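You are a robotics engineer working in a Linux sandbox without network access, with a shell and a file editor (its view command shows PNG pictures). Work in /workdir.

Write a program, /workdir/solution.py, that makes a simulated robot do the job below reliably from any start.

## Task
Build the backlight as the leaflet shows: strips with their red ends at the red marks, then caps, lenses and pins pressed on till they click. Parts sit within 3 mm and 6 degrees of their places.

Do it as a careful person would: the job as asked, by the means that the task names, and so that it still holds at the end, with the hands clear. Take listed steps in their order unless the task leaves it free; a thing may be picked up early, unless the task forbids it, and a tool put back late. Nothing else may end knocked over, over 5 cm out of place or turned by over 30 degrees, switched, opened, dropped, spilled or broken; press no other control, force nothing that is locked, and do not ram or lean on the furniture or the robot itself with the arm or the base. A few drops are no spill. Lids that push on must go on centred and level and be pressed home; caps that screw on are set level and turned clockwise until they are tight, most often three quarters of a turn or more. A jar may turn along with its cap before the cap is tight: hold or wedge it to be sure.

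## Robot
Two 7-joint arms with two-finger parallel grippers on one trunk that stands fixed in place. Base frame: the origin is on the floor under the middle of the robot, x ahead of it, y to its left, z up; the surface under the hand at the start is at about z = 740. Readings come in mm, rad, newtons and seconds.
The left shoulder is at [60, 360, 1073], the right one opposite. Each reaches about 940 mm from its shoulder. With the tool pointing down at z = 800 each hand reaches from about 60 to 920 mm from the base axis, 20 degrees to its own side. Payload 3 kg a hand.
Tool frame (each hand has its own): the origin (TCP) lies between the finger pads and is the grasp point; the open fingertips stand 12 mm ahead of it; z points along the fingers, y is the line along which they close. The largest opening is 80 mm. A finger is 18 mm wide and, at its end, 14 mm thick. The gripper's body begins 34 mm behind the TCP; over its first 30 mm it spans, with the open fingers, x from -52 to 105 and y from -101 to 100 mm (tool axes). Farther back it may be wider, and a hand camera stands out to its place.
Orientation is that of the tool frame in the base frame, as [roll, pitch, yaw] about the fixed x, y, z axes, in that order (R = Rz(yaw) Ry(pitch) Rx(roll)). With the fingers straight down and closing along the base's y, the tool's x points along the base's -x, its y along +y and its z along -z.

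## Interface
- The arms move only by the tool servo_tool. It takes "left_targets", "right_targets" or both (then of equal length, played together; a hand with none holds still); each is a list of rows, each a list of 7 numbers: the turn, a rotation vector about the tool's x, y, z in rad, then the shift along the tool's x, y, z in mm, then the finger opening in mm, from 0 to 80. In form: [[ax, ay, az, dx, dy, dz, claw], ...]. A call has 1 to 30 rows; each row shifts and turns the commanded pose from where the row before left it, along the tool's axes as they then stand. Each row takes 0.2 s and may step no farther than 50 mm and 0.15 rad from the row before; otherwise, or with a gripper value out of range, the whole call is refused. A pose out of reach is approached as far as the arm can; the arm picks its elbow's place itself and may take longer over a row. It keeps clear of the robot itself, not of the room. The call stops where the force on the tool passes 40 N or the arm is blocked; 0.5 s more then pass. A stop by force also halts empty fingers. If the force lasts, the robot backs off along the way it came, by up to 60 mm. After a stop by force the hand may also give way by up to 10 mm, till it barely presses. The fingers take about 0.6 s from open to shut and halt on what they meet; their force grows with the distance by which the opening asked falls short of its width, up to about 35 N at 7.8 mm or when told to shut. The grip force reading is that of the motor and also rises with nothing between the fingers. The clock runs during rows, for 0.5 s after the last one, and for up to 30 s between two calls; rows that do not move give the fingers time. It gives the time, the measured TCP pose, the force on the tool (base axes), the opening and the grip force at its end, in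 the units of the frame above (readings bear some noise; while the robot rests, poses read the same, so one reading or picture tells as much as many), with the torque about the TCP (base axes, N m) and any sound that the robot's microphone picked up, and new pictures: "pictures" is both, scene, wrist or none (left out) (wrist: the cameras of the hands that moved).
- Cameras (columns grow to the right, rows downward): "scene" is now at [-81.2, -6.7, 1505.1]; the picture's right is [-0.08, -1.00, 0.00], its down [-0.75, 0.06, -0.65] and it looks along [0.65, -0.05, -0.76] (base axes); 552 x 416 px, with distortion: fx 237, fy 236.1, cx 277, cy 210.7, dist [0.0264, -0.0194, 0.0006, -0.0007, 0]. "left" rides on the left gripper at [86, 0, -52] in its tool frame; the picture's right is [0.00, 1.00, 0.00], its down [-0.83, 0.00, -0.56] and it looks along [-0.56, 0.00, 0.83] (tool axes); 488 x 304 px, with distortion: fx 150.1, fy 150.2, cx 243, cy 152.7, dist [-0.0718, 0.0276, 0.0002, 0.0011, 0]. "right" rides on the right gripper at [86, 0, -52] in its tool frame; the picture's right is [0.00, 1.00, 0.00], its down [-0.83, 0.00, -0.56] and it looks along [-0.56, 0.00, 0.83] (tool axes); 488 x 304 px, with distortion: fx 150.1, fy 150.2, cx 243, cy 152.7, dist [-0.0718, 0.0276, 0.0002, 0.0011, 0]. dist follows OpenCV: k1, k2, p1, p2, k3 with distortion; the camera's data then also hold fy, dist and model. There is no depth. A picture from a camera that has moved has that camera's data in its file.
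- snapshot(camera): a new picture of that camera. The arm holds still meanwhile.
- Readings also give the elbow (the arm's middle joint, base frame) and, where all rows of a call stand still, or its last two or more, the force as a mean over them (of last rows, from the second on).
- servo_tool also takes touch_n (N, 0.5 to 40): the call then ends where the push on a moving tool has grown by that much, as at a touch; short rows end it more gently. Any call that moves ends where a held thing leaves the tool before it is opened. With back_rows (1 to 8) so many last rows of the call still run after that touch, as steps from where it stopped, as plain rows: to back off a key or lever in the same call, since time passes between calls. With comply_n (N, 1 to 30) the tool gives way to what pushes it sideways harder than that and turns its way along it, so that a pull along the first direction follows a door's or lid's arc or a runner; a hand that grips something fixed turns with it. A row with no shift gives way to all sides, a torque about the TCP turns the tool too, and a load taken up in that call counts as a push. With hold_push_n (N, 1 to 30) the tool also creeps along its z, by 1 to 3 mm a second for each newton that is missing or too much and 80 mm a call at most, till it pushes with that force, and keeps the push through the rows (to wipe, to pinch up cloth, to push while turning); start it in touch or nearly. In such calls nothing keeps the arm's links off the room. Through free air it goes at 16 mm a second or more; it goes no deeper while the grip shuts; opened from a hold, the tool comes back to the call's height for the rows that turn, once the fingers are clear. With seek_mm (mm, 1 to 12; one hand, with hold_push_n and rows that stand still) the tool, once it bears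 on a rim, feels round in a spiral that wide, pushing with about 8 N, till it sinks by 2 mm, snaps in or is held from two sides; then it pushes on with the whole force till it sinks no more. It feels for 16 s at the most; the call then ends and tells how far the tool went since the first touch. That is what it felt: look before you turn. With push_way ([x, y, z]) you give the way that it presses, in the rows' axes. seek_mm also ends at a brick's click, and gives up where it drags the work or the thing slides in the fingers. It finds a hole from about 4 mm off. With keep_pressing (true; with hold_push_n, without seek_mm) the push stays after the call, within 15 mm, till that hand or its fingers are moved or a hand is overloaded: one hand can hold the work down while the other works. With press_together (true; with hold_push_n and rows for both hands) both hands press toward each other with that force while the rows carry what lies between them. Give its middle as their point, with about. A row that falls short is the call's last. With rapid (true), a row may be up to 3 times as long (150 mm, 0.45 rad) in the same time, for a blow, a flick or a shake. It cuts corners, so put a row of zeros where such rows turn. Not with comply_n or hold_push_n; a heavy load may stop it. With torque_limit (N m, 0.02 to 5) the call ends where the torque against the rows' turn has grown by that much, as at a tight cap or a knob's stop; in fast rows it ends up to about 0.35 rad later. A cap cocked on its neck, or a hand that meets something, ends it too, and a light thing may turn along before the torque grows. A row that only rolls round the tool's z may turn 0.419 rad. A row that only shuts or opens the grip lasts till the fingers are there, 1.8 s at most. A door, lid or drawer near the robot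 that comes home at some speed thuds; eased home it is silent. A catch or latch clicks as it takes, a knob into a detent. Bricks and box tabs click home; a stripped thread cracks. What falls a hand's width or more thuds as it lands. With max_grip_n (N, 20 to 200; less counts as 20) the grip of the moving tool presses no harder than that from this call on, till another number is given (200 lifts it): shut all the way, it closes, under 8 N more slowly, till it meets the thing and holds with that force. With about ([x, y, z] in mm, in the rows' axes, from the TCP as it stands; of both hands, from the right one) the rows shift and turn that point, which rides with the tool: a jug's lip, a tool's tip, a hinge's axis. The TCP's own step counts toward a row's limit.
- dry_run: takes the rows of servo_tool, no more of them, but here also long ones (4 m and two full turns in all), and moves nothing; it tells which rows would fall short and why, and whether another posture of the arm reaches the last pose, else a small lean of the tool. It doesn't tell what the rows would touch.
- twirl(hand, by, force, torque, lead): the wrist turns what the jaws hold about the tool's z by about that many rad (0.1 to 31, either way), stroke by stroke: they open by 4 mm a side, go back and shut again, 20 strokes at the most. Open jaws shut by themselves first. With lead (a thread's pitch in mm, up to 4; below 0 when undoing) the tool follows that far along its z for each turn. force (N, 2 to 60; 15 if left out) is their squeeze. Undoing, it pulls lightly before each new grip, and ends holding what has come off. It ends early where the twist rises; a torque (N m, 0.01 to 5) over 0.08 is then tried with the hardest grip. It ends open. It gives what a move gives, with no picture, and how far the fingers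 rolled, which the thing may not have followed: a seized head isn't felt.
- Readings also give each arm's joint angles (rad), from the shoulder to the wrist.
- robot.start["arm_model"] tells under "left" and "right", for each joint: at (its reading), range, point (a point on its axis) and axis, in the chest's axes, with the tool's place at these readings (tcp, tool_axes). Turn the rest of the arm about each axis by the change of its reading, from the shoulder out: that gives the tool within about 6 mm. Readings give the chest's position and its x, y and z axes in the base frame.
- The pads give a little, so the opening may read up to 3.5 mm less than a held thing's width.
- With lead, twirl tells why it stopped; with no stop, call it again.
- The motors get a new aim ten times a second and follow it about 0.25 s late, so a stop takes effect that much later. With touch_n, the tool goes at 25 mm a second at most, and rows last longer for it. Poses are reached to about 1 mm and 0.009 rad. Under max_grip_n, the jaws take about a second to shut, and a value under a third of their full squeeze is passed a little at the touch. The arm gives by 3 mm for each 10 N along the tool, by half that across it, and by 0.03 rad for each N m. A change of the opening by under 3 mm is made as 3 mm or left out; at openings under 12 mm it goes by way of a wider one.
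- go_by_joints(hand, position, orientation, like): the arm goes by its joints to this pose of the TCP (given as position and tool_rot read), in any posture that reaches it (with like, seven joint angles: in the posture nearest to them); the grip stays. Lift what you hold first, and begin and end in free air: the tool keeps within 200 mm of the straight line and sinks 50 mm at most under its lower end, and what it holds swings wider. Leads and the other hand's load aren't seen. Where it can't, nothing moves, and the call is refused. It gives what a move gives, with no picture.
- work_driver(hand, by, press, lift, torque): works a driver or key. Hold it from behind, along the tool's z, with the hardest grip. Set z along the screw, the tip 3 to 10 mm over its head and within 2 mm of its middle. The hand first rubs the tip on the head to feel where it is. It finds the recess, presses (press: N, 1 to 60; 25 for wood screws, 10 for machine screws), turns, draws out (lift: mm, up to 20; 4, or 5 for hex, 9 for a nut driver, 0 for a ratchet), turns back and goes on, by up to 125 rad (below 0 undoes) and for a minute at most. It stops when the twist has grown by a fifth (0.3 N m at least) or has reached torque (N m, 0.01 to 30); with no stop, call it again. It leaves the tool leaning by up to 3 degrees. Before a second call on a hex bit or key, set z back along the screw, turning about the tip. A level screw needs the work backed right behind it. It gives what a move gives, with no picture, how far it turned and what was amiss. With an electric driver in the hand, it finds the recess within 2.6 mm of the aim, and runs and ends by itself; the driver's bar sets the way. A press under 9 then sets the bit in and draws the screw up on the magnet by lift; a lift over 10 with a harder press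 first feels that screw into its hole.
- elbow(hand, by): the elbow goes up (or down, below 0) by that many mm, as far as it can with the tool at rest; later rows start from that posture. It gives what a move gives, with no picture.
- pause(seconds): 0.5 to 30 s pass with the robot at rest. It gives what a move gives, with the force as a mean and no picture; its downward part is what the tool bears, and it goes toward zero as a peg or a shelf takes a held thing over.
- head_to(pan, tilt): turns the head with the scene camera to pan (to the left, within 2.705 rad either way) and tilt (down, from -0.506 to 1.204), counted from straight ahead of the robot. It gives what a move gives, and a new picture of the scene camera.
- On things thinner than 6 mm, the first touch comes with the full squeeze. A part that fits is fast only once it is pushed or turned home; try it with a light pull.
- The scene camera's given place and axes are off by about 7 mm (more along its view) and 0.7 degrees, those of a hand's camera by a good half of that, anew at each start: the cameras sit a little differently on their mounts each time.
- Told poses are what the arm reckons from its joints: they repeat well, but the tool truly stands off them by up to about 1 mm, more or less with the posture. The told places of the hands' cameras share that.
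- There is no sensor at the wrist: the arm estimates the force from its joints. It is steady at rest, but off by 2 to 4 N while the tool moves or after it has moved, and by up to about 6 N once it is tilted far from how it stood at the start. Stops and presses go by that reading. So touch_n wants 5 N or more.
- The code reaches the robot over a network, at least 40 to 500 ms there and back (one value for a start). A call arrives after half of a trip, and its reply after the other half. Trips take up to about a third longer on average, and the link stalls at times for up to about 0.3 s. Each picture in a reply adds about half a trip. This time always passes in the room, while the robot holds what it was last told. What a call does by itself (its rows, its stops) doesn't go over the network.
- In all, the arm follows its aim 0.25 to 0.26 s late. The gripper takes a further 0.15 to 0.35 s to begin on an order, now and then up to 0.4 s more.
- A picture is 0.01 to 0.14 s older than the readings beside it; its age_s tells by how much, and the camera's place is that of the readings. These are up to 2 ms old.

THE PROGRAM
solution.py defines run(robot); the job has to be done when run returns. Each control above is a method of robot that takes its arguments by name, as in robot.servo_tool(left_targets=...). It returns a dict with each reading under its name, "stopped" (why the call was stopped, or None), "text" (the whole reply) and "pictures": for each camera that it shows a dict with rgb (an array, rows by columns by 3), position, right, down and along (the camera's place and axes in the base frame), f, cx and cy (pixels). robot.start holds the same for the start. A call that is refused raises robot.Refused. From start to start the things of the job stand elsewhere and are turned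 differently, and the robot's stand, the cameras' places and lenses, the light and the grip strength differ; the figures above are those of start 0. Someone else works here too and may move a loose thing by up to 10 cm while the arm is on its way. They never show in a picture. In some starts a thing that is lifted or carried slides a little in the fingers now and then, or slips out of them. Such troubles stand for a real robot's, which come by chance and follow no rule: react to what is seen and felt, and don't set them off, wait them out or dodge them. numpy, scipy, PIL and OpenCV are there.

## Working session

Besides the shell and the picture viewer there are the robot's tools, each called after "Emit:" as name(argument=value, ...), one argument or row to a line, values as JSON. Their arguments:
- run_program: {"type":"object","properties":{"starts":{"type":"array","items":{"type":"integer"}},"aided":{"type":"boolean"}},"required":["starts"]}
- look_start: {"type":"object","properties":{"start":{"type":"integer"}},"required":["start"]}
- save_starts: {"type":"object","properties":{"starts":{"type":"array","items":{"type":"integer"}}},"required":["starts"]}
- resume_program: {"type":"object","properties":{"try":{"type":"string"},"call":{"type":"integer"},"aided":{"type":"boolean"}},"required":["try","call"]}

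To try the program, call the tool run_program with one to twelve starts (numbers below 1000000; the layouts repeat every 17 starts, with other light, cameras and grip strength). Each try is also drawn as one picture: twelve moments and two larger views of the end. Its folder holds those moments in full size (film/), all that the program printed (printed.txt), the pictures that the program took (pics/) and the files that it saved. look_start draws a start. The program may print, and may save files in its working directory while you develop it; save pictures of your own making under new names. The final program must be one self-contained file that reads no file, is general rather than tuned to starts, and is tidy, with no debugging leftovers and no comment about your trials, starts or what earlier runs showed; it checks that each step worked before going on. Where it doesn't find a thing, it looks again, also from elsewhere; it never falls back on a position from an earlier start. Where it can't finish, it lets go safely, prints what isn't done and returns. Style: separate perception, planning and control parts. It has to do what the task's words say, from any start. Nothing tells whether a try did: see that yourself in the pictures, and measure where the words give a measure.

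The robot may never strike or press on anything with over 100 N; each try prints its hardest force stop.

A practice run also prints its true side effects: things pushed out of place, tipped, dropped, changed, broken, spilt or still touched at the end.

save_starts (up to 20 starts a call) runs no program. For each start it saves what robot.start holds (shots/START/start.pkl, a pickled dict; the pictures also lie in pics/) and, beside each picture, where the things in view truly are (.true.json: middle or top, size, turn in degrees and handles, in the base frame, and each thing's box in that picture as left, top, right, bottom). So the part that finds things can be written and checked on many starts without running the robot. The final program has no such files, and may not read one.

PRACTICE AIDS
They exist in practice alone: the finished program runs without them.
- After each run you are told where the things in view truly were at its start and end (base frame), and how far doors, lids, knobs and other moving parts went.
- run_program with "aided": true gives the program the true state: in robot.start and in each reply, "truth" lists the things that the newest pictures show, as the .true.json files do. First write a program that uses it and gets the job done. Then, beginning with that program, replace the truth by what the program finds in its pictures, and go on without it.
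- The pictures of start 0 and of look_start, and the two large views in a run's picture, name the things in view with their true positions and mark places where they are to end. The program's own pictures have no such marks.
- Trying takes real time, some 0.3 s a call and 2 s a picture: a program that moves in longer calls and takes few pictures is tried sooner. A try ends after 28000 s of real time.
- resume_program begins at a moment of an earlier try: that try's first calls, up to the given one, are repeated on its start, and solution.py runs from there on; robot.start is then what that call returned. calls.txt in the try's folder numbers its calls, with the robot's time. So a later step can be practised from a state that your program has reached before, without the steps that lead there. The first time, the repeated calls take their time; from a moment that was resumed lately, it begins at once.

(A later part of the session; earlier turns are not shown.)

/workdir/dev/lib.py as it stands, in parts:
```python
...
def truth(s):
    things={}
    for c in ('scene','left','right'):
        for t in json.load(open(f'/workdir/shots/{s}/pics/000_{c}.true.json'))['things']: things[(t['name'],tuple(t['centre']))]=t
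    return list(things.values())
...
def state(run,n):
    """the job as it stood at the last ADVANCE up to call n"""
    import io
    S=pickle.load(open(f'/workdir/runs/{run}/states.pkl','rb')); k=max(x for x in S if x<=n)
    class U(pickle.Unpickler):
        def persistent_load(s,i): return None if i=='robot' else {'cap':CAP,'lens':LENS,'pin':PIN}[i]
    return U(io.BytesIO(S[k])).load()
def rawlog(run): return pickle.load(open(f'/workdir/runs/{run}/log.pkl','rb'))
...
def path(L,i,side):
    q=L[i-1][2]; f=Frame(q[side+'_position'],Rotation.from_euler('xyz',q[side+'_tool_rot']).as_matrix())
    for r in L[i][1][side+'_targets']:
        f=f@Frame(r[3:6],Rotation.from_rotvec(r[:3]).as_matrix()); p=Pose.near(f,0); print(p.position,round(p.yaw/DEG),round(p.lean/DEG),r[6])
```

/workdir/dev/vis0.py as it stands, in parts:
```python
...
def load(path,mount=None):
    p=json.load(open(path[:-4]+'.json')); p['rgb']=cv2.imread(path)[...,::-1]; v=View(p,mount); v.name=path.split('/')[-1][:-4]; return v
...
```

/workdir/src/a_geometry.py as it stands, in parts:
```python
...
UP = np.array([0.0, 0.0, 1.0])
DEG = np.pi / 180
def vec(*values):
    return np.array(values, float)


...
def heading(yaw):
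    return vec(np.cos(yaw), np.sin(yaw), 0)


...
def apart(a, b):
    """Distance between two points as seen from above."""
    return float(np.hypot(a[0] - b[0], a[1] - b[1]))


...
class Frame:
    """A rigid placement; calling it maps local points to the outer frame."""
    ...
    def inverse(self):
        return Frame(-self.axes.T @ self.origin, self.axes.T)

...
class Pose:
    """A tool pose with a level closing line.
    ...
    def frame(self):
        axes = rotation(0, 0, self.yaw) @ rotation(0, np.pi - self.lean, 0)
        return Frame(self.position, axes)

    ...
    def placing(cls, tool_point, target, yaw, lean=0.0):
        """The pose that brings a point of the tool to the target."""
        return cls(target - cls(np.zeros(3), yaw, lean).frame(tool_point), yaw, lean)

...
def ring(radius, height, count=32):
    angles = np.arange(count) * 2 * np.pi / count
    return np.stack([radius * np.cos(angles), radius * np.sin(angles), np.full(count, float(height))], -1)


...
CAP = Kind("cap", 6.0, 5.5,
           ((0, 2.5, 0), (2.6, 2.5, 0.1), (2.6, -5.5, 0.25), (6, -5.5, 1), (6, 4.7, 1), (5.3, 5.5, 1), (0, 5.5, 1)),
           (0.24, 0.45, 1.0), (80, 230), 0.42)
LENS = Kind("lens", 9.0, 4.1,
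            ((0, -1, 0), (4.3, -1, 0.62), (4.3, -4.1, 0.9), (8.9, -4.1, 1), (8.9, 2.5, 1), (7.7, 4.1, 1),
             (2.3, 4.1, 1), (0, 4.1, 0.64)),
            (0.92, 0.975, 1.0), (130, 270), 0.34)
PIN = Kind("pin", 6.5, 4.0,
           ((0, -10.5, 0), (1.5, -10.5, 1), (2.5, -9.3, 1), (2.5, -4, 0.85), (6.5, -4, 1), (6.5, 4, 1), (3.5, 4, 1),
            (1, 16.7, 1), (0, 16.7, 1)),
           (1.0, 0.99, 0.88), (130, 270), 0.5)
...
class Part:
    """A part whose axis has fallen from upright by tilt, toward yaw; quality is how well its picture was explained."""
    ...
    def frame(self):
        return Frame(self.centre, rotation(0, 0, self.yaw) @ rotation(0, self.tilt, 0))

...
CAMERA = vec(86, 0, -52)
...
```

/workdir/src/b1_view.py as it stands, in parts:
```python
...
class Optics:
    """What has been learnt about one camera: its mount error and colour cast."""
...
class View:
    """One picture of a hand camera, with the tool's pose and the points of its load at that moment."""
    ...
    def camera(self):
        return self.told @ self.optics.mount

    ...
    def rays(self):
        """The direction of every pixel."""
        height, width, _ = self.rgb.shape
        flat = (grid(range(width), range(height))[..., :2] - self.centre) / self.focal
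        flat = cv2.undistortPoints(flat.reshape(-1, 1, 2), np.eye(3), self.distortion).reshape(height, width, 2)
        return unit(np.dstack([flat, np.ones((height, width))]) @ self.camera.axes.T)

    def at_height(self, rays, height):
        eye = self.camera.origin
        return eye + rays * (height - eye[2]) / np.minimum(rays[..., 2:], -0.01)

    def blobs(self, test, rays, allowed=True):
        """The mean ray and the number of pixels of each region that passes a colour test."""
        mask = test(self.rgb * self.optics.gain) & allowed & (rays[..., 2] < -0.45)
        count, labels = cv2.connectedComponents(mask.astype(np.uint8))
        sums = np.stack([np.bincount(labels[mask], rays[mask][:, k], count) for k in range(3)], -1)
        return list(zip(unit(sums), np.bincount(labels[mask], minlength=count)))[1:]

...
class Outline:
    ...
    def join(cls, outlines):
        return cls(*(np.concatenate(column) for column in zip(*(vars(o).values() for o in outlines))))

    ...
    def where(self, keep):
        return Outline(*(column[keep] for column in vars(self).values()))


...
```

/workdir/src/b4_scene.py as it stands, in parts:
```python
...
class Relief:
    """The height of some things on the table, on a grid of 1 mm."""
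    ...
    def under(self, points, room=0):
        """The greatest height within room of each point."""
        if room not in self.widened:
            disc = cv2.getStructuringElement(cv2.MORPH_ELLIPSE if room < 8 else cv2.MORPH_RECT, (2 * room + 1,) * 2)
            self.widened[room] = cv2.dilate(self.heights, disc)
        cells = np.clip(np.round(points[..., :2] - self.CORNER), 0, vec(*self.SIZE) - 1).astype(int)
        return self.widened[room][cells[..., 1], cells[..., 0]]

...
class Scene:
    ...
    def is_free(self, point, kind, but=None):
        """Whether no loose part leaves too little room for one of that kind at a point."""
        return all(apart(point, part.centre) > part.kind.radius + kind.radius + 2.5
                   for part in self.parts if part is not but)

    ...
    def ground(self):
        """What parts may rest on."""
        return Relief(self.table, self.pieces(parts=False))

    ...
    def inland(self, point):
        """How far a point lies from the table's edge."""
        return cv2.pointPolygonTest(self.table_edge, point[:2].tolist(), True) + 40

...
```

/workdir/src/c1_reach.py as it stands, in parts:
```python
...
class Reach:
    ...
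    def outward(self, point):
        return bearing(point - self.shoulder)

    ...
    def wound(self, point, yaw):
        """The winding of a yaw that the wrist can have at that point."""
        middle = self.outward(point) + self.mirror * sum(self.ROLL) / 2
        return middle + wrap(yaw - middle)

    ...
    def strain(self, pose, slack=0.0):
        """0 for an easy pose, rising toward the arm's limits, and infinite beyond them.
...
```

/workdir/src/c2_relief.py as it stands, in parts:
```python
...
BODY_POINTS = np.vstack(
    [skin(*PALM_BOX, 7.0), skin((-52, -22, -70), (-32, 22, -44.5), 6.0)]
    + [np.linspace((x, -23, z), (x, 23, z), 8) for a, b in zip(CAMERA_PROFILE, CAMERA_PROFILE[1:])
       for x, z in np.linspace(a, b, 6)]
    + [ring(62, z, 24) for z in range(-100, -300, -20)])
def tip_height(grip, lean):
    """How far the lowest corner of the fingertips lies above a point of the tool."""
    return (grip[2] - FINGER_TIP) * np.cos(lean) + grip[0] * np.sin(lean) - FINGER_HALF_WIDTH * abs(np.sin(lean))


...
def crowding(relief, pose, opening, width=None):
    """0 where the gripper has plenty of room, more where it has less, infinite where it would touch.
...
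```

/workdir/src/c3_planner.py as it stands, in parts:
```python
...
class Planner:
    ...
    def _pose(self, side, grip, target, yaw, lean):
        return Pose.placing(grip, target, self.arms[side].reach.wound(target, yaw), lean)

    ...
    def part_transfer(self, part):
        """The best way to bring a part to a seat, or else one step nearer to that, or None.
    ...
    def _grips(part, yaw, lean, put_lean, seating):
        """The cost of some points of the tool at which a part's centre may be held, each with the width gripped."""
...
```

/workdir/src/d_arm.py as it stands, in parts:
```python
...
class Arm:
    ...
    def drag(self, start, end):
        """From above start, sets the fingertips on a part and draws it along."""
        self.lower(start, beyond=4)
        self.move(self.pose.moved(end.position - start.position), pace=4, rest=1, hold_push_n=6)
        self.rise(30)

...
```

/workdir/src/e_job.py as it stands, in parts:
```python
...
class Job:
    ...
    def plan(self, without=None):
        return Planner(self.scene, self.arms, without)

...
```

View /workdir/v/a.png

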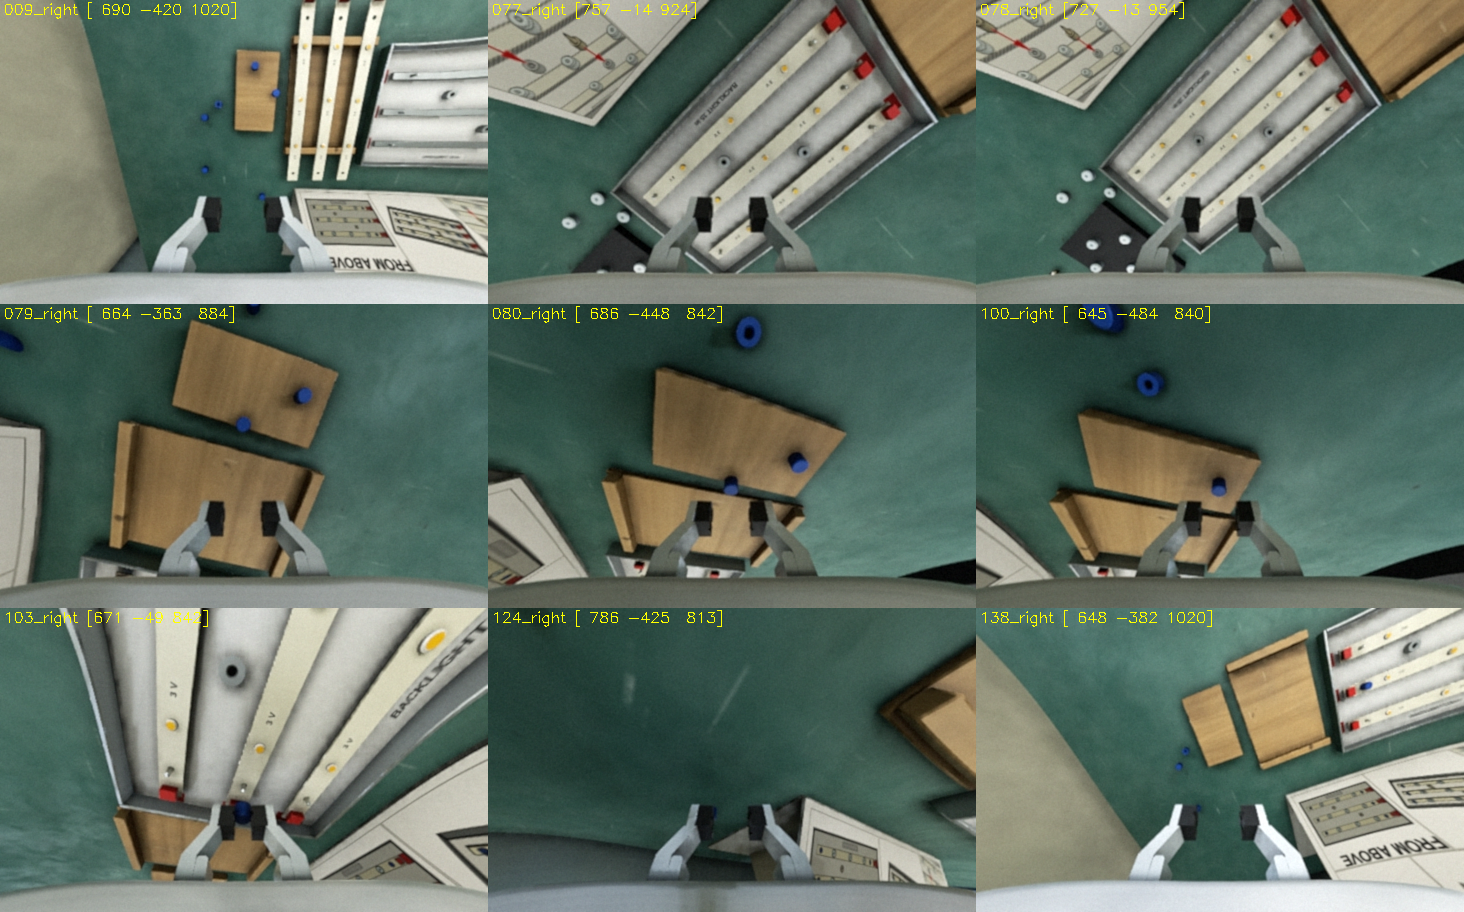

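```bash
cd /workdir; cat > /tmp/t.py <<'E'
import sys; sys.path.insert(0,'/workdir/dev')
from lib import *
job=state('021_start70',106); job.scene.half_turned=None
R=job.arms['right'].reach; print(R.shoulder)
rel=Relief(740,[])
for lean in (0,20,30,35,40,45,50,-20,-30,-40,-50,-55,-60,-65,-70):
    out=[]
    for turn in ((0,30,-30) if lean>=0 else (180,150)):
        best=[0,0,0]
        for r in range(700,1050,2):
            for j,(h,sl) in enumerate(((0,0),(22,0),(46,1))):
                tip=-tip_height(vec(0,0,12),lean*DEG)
                p=R.shoulder*(1,1,0)+vec(r,0,741+tip+h)
                pose=Pose.placing(vec(0,0,12),p,R.wound(p,turn*DEG),lean*DEG)
                if np.isfinite(R.strain(pose,sl)): best[j]=r
        p=R.shoulder*(1,1,0)+vec(800,0,741+tip)
        out.append((turn,best,crowding(rel,Pose.placing(vec(0,0,12),p,turn*DEG,lean*DEG),30)))
    print(lean,out)
far=[]
for s in range(17):
    try: T=truth(s)
    except Exception as e: continue
    far+=[(round(min(apart(t['centre'],(60,y)) for y in (360,-360))),s,t['name'][-4:],t['centre']) for t in T if t['name'].split()[-1] in('cap','lens','pin')]
print(sorted(far)[::-1][:14])
E
python3 /tmp/t.py
```

```text
[  60.3 -359.9 1073. ]
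0 [(0, [788, 792, 802], 0.0), (30, [788, 792, 802], 0.0), (-30, [788, 792, 802], 0.0)]
20 [(0, [850, 856, 866], 0.0), (30, [842, 846, 858], 0.0), (-30, [842, 846, 858], 0.0)]
30 [(0, [872, 878, 890], 0.0), (30, [860, 866, 878], 0.0), (-30, [860, 866, 878], 0.0)]
35 [(0, [880, 886, 898], 0.0), (30, [866, 872, 886], 0.0), (-30, [866, 872, 886], 0.0)]
40 [(0, [0, 892, 906], inf), (30, [870, 878, 892], inf), (-30, [870, 878, 892], inf)]
45 [(0, [0, 0, 910], inf), (30, [870, 878, 896], inf), (-30, [870, 878, 896], inf)]
50 [(0, [0, 0, 0], inf), (30, [866, 876, 894], inf), (-30, [866, 876, 894], inf)]
-20 [(180, [850, 856, 866], 0.0), (150, [842, 846, 858], 0.0)]
-30 [(180, [872, 878, 890], 0.0), (150, [860, 866, 878], 0.0)]
-40 [(180, [0, 892, 906], 0.0), (150, [870, 878, 892], 0.0)]
-50 [(180, [0, 0, 0], 0.0), (150, [866, 876, 894], 0.0)]
-55 [(180, [0, 0, 0], inf), (150, [866, 874, 892], inf)]
-60 [(180, [0, 0, 0], inf), (150, [868, 876, 892], inf)]
-65 [(180, [0, 0, 0], inf), (150, [872, 880, 894], inf)]
-70 [(180, [0, 0, 0], inf), (150, [876, 882, 898], inf)]
[(865, 14, 'lens', [922.0, 285.0, 744.0]), (839, 1, 'lens', [892.0, 254.0, 744.0]), (827, 14, 'lens', [887.0, 367.0, 744.0]), (819, 4, 'lens', [803.0, 15.0, 744.0]), (813, 16, 'lens', [859.0, 208.0, 744.0]), (792, 16, ' cap', [850.0, -303.0, 745.0]), (790, 13, ' cap', [850.0, -342.0, 745.0]), (789, 14, 'lens', [824.0, 161.0, 744.0]), (788, 14, 'lens', [846.0, 304.0, 756.0]), (784, 11, 'lens', [762.0, 11.0, 744.0]), (779, 5, ' cap', [830.0, -478.0, 745.0]), (775, 16, 'lens', [821.0, 216.0, 744.0]), (775, 5, 'lens', [758.0, 23.0, 744.0]), (772, 16, ' cap', [826.0, -455.0, 745.0])]
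```

```bash
cd /workdir; cat > /tmp/t.py <<'E'
import sys; sys.path.insert(0,'/workdir/dev')
from lib import *
job=state('021_start70',106); sc=job.scene; sc.half_turned=None
lf=sc.furniture['leaflet']; print(lf.origin,lf.yaw/DEG, lf([(0,-210,0),(195,-210,0)]))
CAM=Frame(CAMERA,np.array([[0,1,0],[-.829,0,-.559],[-.559,0,.829]]).T)
def view(png):
    p=json.load(open(png[:-3]+'json')); p['rgb']=cv2.imread(png)[...,::-1]
    v=View(p,Optics(),Frame(),30); v.tool=v.told@CAM.inverse(); return v
for n in ('403','389','121','124'):
    v=view(f'/workdir/runs/029_start155/pics/{n}_right.png')
    print(n,v.camera.origin,[v.at_height(r,746).round() for r,c in v.blobs(is_blue,v.rays) if c>30])
v=view('/workdir/runs/029_start155/pics/403_right.png'); print('corner',v.at_height(v.rays[160,180],740),v.at_height(v.rays[5,167],740))
cap=Part(CAP,vec(920,-372,745.5)); sc.parts=[cap]; P=job.plan(cap); R=job.arms['right'].reach
for lean in (20,25,30,35,-20,-25,-30,-35,-40,-45,-50):
    s=''
    for t in range(-60,61,5):
        yaw=(t+(180 if lean<0 else 0))*DEG
        best='-'
        for x in (0,-4,4,-7,7):
            z=12-( -1.0-0+0)  # placeholder
            for z in np.arange(6,15,.5):
                g=vec(x,0,z)
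                if cap.clearance+tip_height(g,lean*DEG)>0.5: break
            p=P._pose('right',g,cap.centre,yaw,lean*DEG)
            r=np.isfinite(R.strain(p)); c=np.isfinite(crowding(P.relief,p,24,12))
            k='#' if r and c else 'r' if r else 'c' if c else '-'
            if k=='#' or best=='-': best=k
            if best=='#': break
        s+=best
    print(f'{lean:4d}',s)
E
python3 /tmp/t.py
```

```text
[ 864.  -100.   740.2] -2.0 [[ 856.67 -309.87  740.2 ]
 [1051.55 -316.68  740.2 ]]
403 [ 920.5 -373.3  871.5] [array([ 918., -371.,  746.])]
389 [ 919.2 -372.5  871.3] [array([ 918., -371.,  746.])]
121 [ 869.4 -377.8  870.6] [array([ 867., -378.,  746.]), array([ 804., -493.,  746.])]
124 [ 786.4 -425.4  813.2] []
corner [ 853.62 -309.61  740.  ] [ 973.43 -319.74  740.  ]
  20 ----------------------ccc
  25 -------rrrrrrrrrrr----ccc
  30 -----rrrrrrrrrrrrrrr-cccc
  35 ----rrrrrrrrrrrrrrrrrcccc
 -20 -------------------------
 -25 -------rrrrrrr-----------
 -30 -----rrrrrrrrr-----------
 -35 ----rrrrrrrrrr-------cc-c
 -40 ---rrrrrrrr---------ccccc
 -45 ---rrrrr-------------r---
 -50 ---rrrr------------ccrccc
```

```bash
cd /workdir; cat > dev/moved.py <<'E'
import sys; sys.path.insert(0,'/workdir/dev')
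from lib import *
import os
n=0
for run in sorted(os.listdir('/workdir/runs')):
    if run[:3] not in ('017','018','019','020','021','022','026') or not os.path.exists(f'/workdir/runs/{run}/log.pkl'): continue
    L=rawlog(run); n+=1
    D=open(f'/workdir/runs/{run}/detail.txt').read().split('\n')
    for k,l in enumerate(D):
        if 'not where it was' in l and '!!' in l:
            call=int(l[1:].split('|')[0]); prev=[x for x in D[:k] if 'INSPECT' in x or 'ADVANCE' in x][-1]
            names=[(t['name'],tuple(t['centre'])) for t in L[max(call-4,0)][2].get('truth') or []]
            allb={(t['name'],tuple(t['centre'])) for q in L[:max(call-2,1)] for t in q[2].get('truth') or []}
            new={(t['name'][-5:],tuple(t['centre'])) for q in L[call-2:call+12] for t in q[2].get('truth') or [] if not any(a==t['name'] and apart(b,t['centre'])<6 for a,b in allb)}
            print(run[:3],run[9:],call,l.split(': ')[-1][:12],prev.split('] ',1)[1][8:45],list(new)[:2])
print(n)
E
python3 dev/moved.py | cut -c1-190
```

```text
017 50 154 a cap is not right cap[ 569.  -372.2  745.8] t0 y0 []
017 50 185 a cap is not right cap[ 567.7 -371.8  745.8] t0 y0 []
017 50 200 a cap is not right cap[ 568.9 -372.   745.8] t0 y0 []
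017 50 216 a cap is not right cap[ 568.9 -372.3  745.8] t0 y0 []
017 50 234 a cap is not right cap[ 568.5 -372.   745.8] t0 y0 []
017 50 249 a cap is not right cap[ 568.4 -371.9  745.8] t0 y0 []
017 50 265 a cap is not right cap[ 569.  -372.5  745.8] t0 y0 []
017 50 281 a cap is not right cap[ 568.9 -372.1  745.8] t0 y0 []
017 50 297 a cap is not right cap[ 568.6 -372.   745.8] t0 y0 []
020 68 434 a pin is not lens []
026 110 109 a cap is not right cap[ 558.7 -332.9  758.1] t0 y0 [('g cap', (551.0, -363.0, 757.0))]
45
```

```bash
cd /workdir; cat > dev/cover.py <<'E'
import sys; sys.path.insert(0,'/workdir/dev')
from lib import *
import os,re
from multiprocessing import Pool
runs={}
for run in sorted(os.listdir('/workdir/runs')):
    if run[:3] in ('019','020','021','022','026') and os.path.exists(f'/workdir/runs/{run}/states.pkl'): runs[int(run[9:])%17]=run
def first(run,kind):
    D=open(f'/workdir/runs/{run}/detail.txt').read()
    job=state(run,int(re.search(r'\[(\d+)\|[\d.]+\] ADVANCE '+kind.name,D)[1])); job.scene.half_turned=None; return job
def cases():
    out=[]; rng=np.random.default_rng(1)
    for lay,run in sorted(runs.items()):
        for kind in (CAP,LENS,PIN):
            job=first(run,kind); sc=job.scene; g=sc.ground()
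            for i,p in enumerate(sc.parts):
                if p.kind is not kind: continue
                for _ in range(3):
                    c=p.centre+rng.uniform(30,100)*heading(rng.uniform(0,6.283))
                    u=g.under(c+ring(kind.radius+3+8*(kind is PIN),0,12))
                    if np.ptp(u)>.5 or abs(u[0]-(p.centre[2]-p.clearance))>3 or sc.inland(c)<20 or not sc.is_free(c,kind,p): continue
                    out.append((lay,kind.name,i,c))
    return out
def one(case):
    lay,name,i,c=case; kind={'cap':CAP,'lens':LENS,'pin':PIN}[name]
    job=first(runs[lay],kind); p=job.scene.parts[i]; p.centre=c; t=time.time()
    res='ok' if job.plan(p).part_transfer(p) else 'drag' if job.plan(p).drag(p) else 'NONE'
    lf=job.scene.furniture['leaflet'].inverse()(c)
    return res,case,f"{lay} {name} {c[:2].round()} t{p.tilt/DEG:.0f} r{min(apart(c,(60,y)) for y in (360,-360)):.0f} leaf{lf[:2].round()} {time.time()-t:.0f}s"
if __name__=='__main__':
    C=pickle.load(open('/tmp/hard.pkl','rb')) if 'hard' in sys.argv else cases(); print(len(runs),len(C))
    with Pool(2) as P: R=P.map(one,C,1)
    for r,c,s in R:
        if r!='ok' or 'hard' in sys.argv: print(r,s)
    if 'hard' not in sys.argv: pickle.dump([c for r,c,s in R if r!='ok'],open('/tmp/hard.pkl','wb'))
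E
time OMP_NUM_THREADS=1 python3 dev/cover.py
```

```text
15 445
NONE 1 lens [896. 198.] t0 r851 leaf[ 28. 233.] 1s
NONE 4 lens [879. -36.] t0 r880 leaf[-43. -21.] 1s
NONE 4 lens [920. 240.] t180 r869 leaf[ 18. 252.] 1s
NONE 6 lens [936. 272.] t0 r881 leaf[ 43. 299.] 1s
NONE 6 lens [971. 236.] t0 r919 leaf[ 80. 266.] 1s
NONE 12 lens [933. 251.] t0 r880 leaf[ 77. 283.] 1s
NONE 12 lens [944. 271.] t0 r888 leaf[ 88. 303.] 1s
NONE 14 cap [ 946. -333.] t0 r887 leaf[ -56. -215.] 1s
NONE 14 cap [ 962. -520.] t0 r916 leaf[ -66. -402.] 1s
NONE 14 lens [899. 101.] t0 r878 leaf[-43. 221.] 1s
NONE 14 lens [973. 228.] t0 r923 leaf[ 49. 336.] 1s
NONE 14 lens [985. 222.] t0 r936 leaf[ 60. 329.] 1s
NONE 14 lens [965. 281.] t0 r909 leaf[ 48. 390.] 1s
NONE 15 lens [931. 293.] t0 r874 leaf[ 69. 395.] 1s
NONE 16 lens [884. 190.] t0 r842 leaf[ 17. 233.] 1s
NONE 16 lens [908. 196.] t0 r864 leaf[ 41. 239.] 1s
real	1m51.818s
user	3m34.625s
sys	0m3.306s
```

```bash
cd /workdir; cat > /tmp/t.py <<'E'
import sys; sys.path.insert(0,'/workdir/dev')
from cover import *
C=pickle.load(open('/tmp/hard.pkl','rb'))
j=first(runs[2],CAP); i=int(np.argmax([p.centre[0] for p in j.scene.parts if True] * np.array([p.kind is CAP for p in j.scene.parts])))
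C=[c for c in C if c[0]!=2]+[(2,'cap',i,vec(918,-371,745.7))]; pickle.dump(C,open('/tmp/hard.pkl','wb'))
def body_ok(relief,pose,m):
    b=pose.frame(BODY_POINTS); below=relief.under(b,m)
    return (b[:,2]-below>=np.where(below>relief.table+1,5,2)).all()
def one(case):
    lay,name,i,c=case; kind={'cap':CAP,'lens':LENS,'pin':PIN}[name]
    job=first(runs[lay],kind); p=job.scene.parts[i]; p.centre=c; P=job.plan(p)
    side=min(job.arms,key=lambda s:apart(c,job.arms[s].reach.shoulder)); R=job.arms[side].reach
    out=[]
    for step,slack,m in ((15,0,7),(5,0,7),(5,.7,7),(5,.7,3)):
        n=0
        for lean in (20,30,35,-30,-40,-50):
            G=[g for _,g,w in P._grips(p,0.0,lean*DEG,lean*DEG,False)]
            for yaw in np.arange(0,360,step)*DEG:
                for g in G:
                    q=P._pose(side,g,c,yaw,lean*DEG)
                    if np.isfinite(R.strain(q,slack)) and body_ok(P.relief,q,m): n+=1; break
        out.append(n)
    for step,slack,ys in ((15,0,(0,)),(15,0,(-47,47)),(5,0,(-47,47)),(15,.7,(-47,47)),(15,0,(-52,52))):
        n=0
        for lean in (20,30,35,-30,-40,-50):
            for yaw in np.arange(0,360,step)*DEG:
                for y in ys:
                    q=P._pose(side,vec(np.sign(lean)*8,y,12),c+p.clearance*UP-(kind.radius-4)*heading(R.outward(c)),yaw,lean*DEG)
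                    if np.isfinite(R.strain(q,slack)) and body_ok(P.relief,q,7): n+=1; break
        out.append(n)
    return f"{lay} {name} {c[:2].round()} r{apart(c,R.shoulder):.0f} grip {out[:4]} drag {out[4:]}"
with Pool(2) as P: print('\n'.join(P.map(one,C,1)))
E
OMP_NUM_THREADS=1 python3 /tmp/t.py
```

```text
1 lens [896. 198.] r851 grip [0, 0, 0, 1] drag [1, 7, 21, 9, 7]
4 lens [879. -36.] r880 grip [1, 2, 7, 9] drag [0, 14, 38, 20, 15]
4 lens [920. 240.] r869 grip [0, 1, 4, 7] drag [0, 10, 27, 13, 13]
6 lens [936. 272.] r881 grip [0, 0, 0, 0] drag [0, 10, 31, 15, 14]
6 lens [971. 236.] r919 grip [0, 0, 0, 0] drag [0, 0, 0, 0, 0]
12 lens [933. 251.] r880 grip [0, 0, 0, 0] drag [0, 5, 15, 7, 5]
12 lens [944. 271.] r888 grip [0, 0, 0, 0] drag [0, 5, 13, 10, 8]
14 cap [ 946. -333.] r887 grip [1, 2, 8, 8] drag [0, 8, 25, 15, 10]
14 cap [ 962. -520.] r916 grip [0, 0, 0, 0] drag [0, 0, 0, 0, 0]
14 lens [899. 101.] r878 grip [0, 0, 0, 1] drag [0, 5, 22, 8, 8]
14 lens [973. 228.] r923 grip [0, 0, 0, 0] drag [0, 0, 0, 0, 0]
14 lens [985. 222.] r936 grip [0, 0, 0, 0] drag [0, 0, 0, 0, 0]
14 lens [965. 281.] r909 grip [0, 0, 0, 0] drag [0, 0, 0, 0, 0]
15 lens [931. 293.] r874 grip [3, 10, 32, 32] drag [4, 31, 92, 36, 35]
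16 lens [884. 190.] r842 grip [2, 4, 6, 9] drag [3, 13, 36, 14, 14]
16 lens [908. 196.] r864 grip [0, 0, 0, 0] drag [0, 7, 18, 7, 7]
2 cap [ 918. -371.] r858 grip [1, 2, 5, 7] drag [1, 3, 12, 5, 3]
```

```bash
cd /workdir && cmp solution.py bak/final_029.py && cat src/*.py | cmp - solution.py && echo same; wc -l src/*.py; ls; ls dev
```

```text
same
   336 src/a_geometry.py
   284 src/b1_view.py
   265 src/b2_chassis.py
   232 src/b3_parts.py
   300 src/b4_scene.py
    62 src/c1_reach.py
    56 src/c2_relief.py
   379 src/c3_planner.py
   233 src/d_arm.py
   455 src/e_job.py
  2602 total
__pycache__
bak
dev
pics
runs
shots
solution.py
src
start0
v
base0.py
c1.py
cal5L.pkl
close.py
cover.py
data.py
e1.py
e2.py
e3.py
ed.py
edge.py
endview.py
facing.py
gal.py
gripstat.py
harness.py
lay.py
lensstat.py
lensxy.py
lib.py
m1.py
m2.py
m3.py
m4.py
m5.py
m6.py
m7.py
mk.sh
mont.py
moved.py
plans.py
q.py
resume.txt
seats.py
show.sh
snaps.py
stripdrift.py
t1.py
t2.py
t3.py
t4.py
t5.py
t6.py
t7.py
t8.py
t9.py
vis0.py
x0.py
x1.py
x2.py
x3.py
xd.py
xj.py
xp.py
xq.py
xs.py
```

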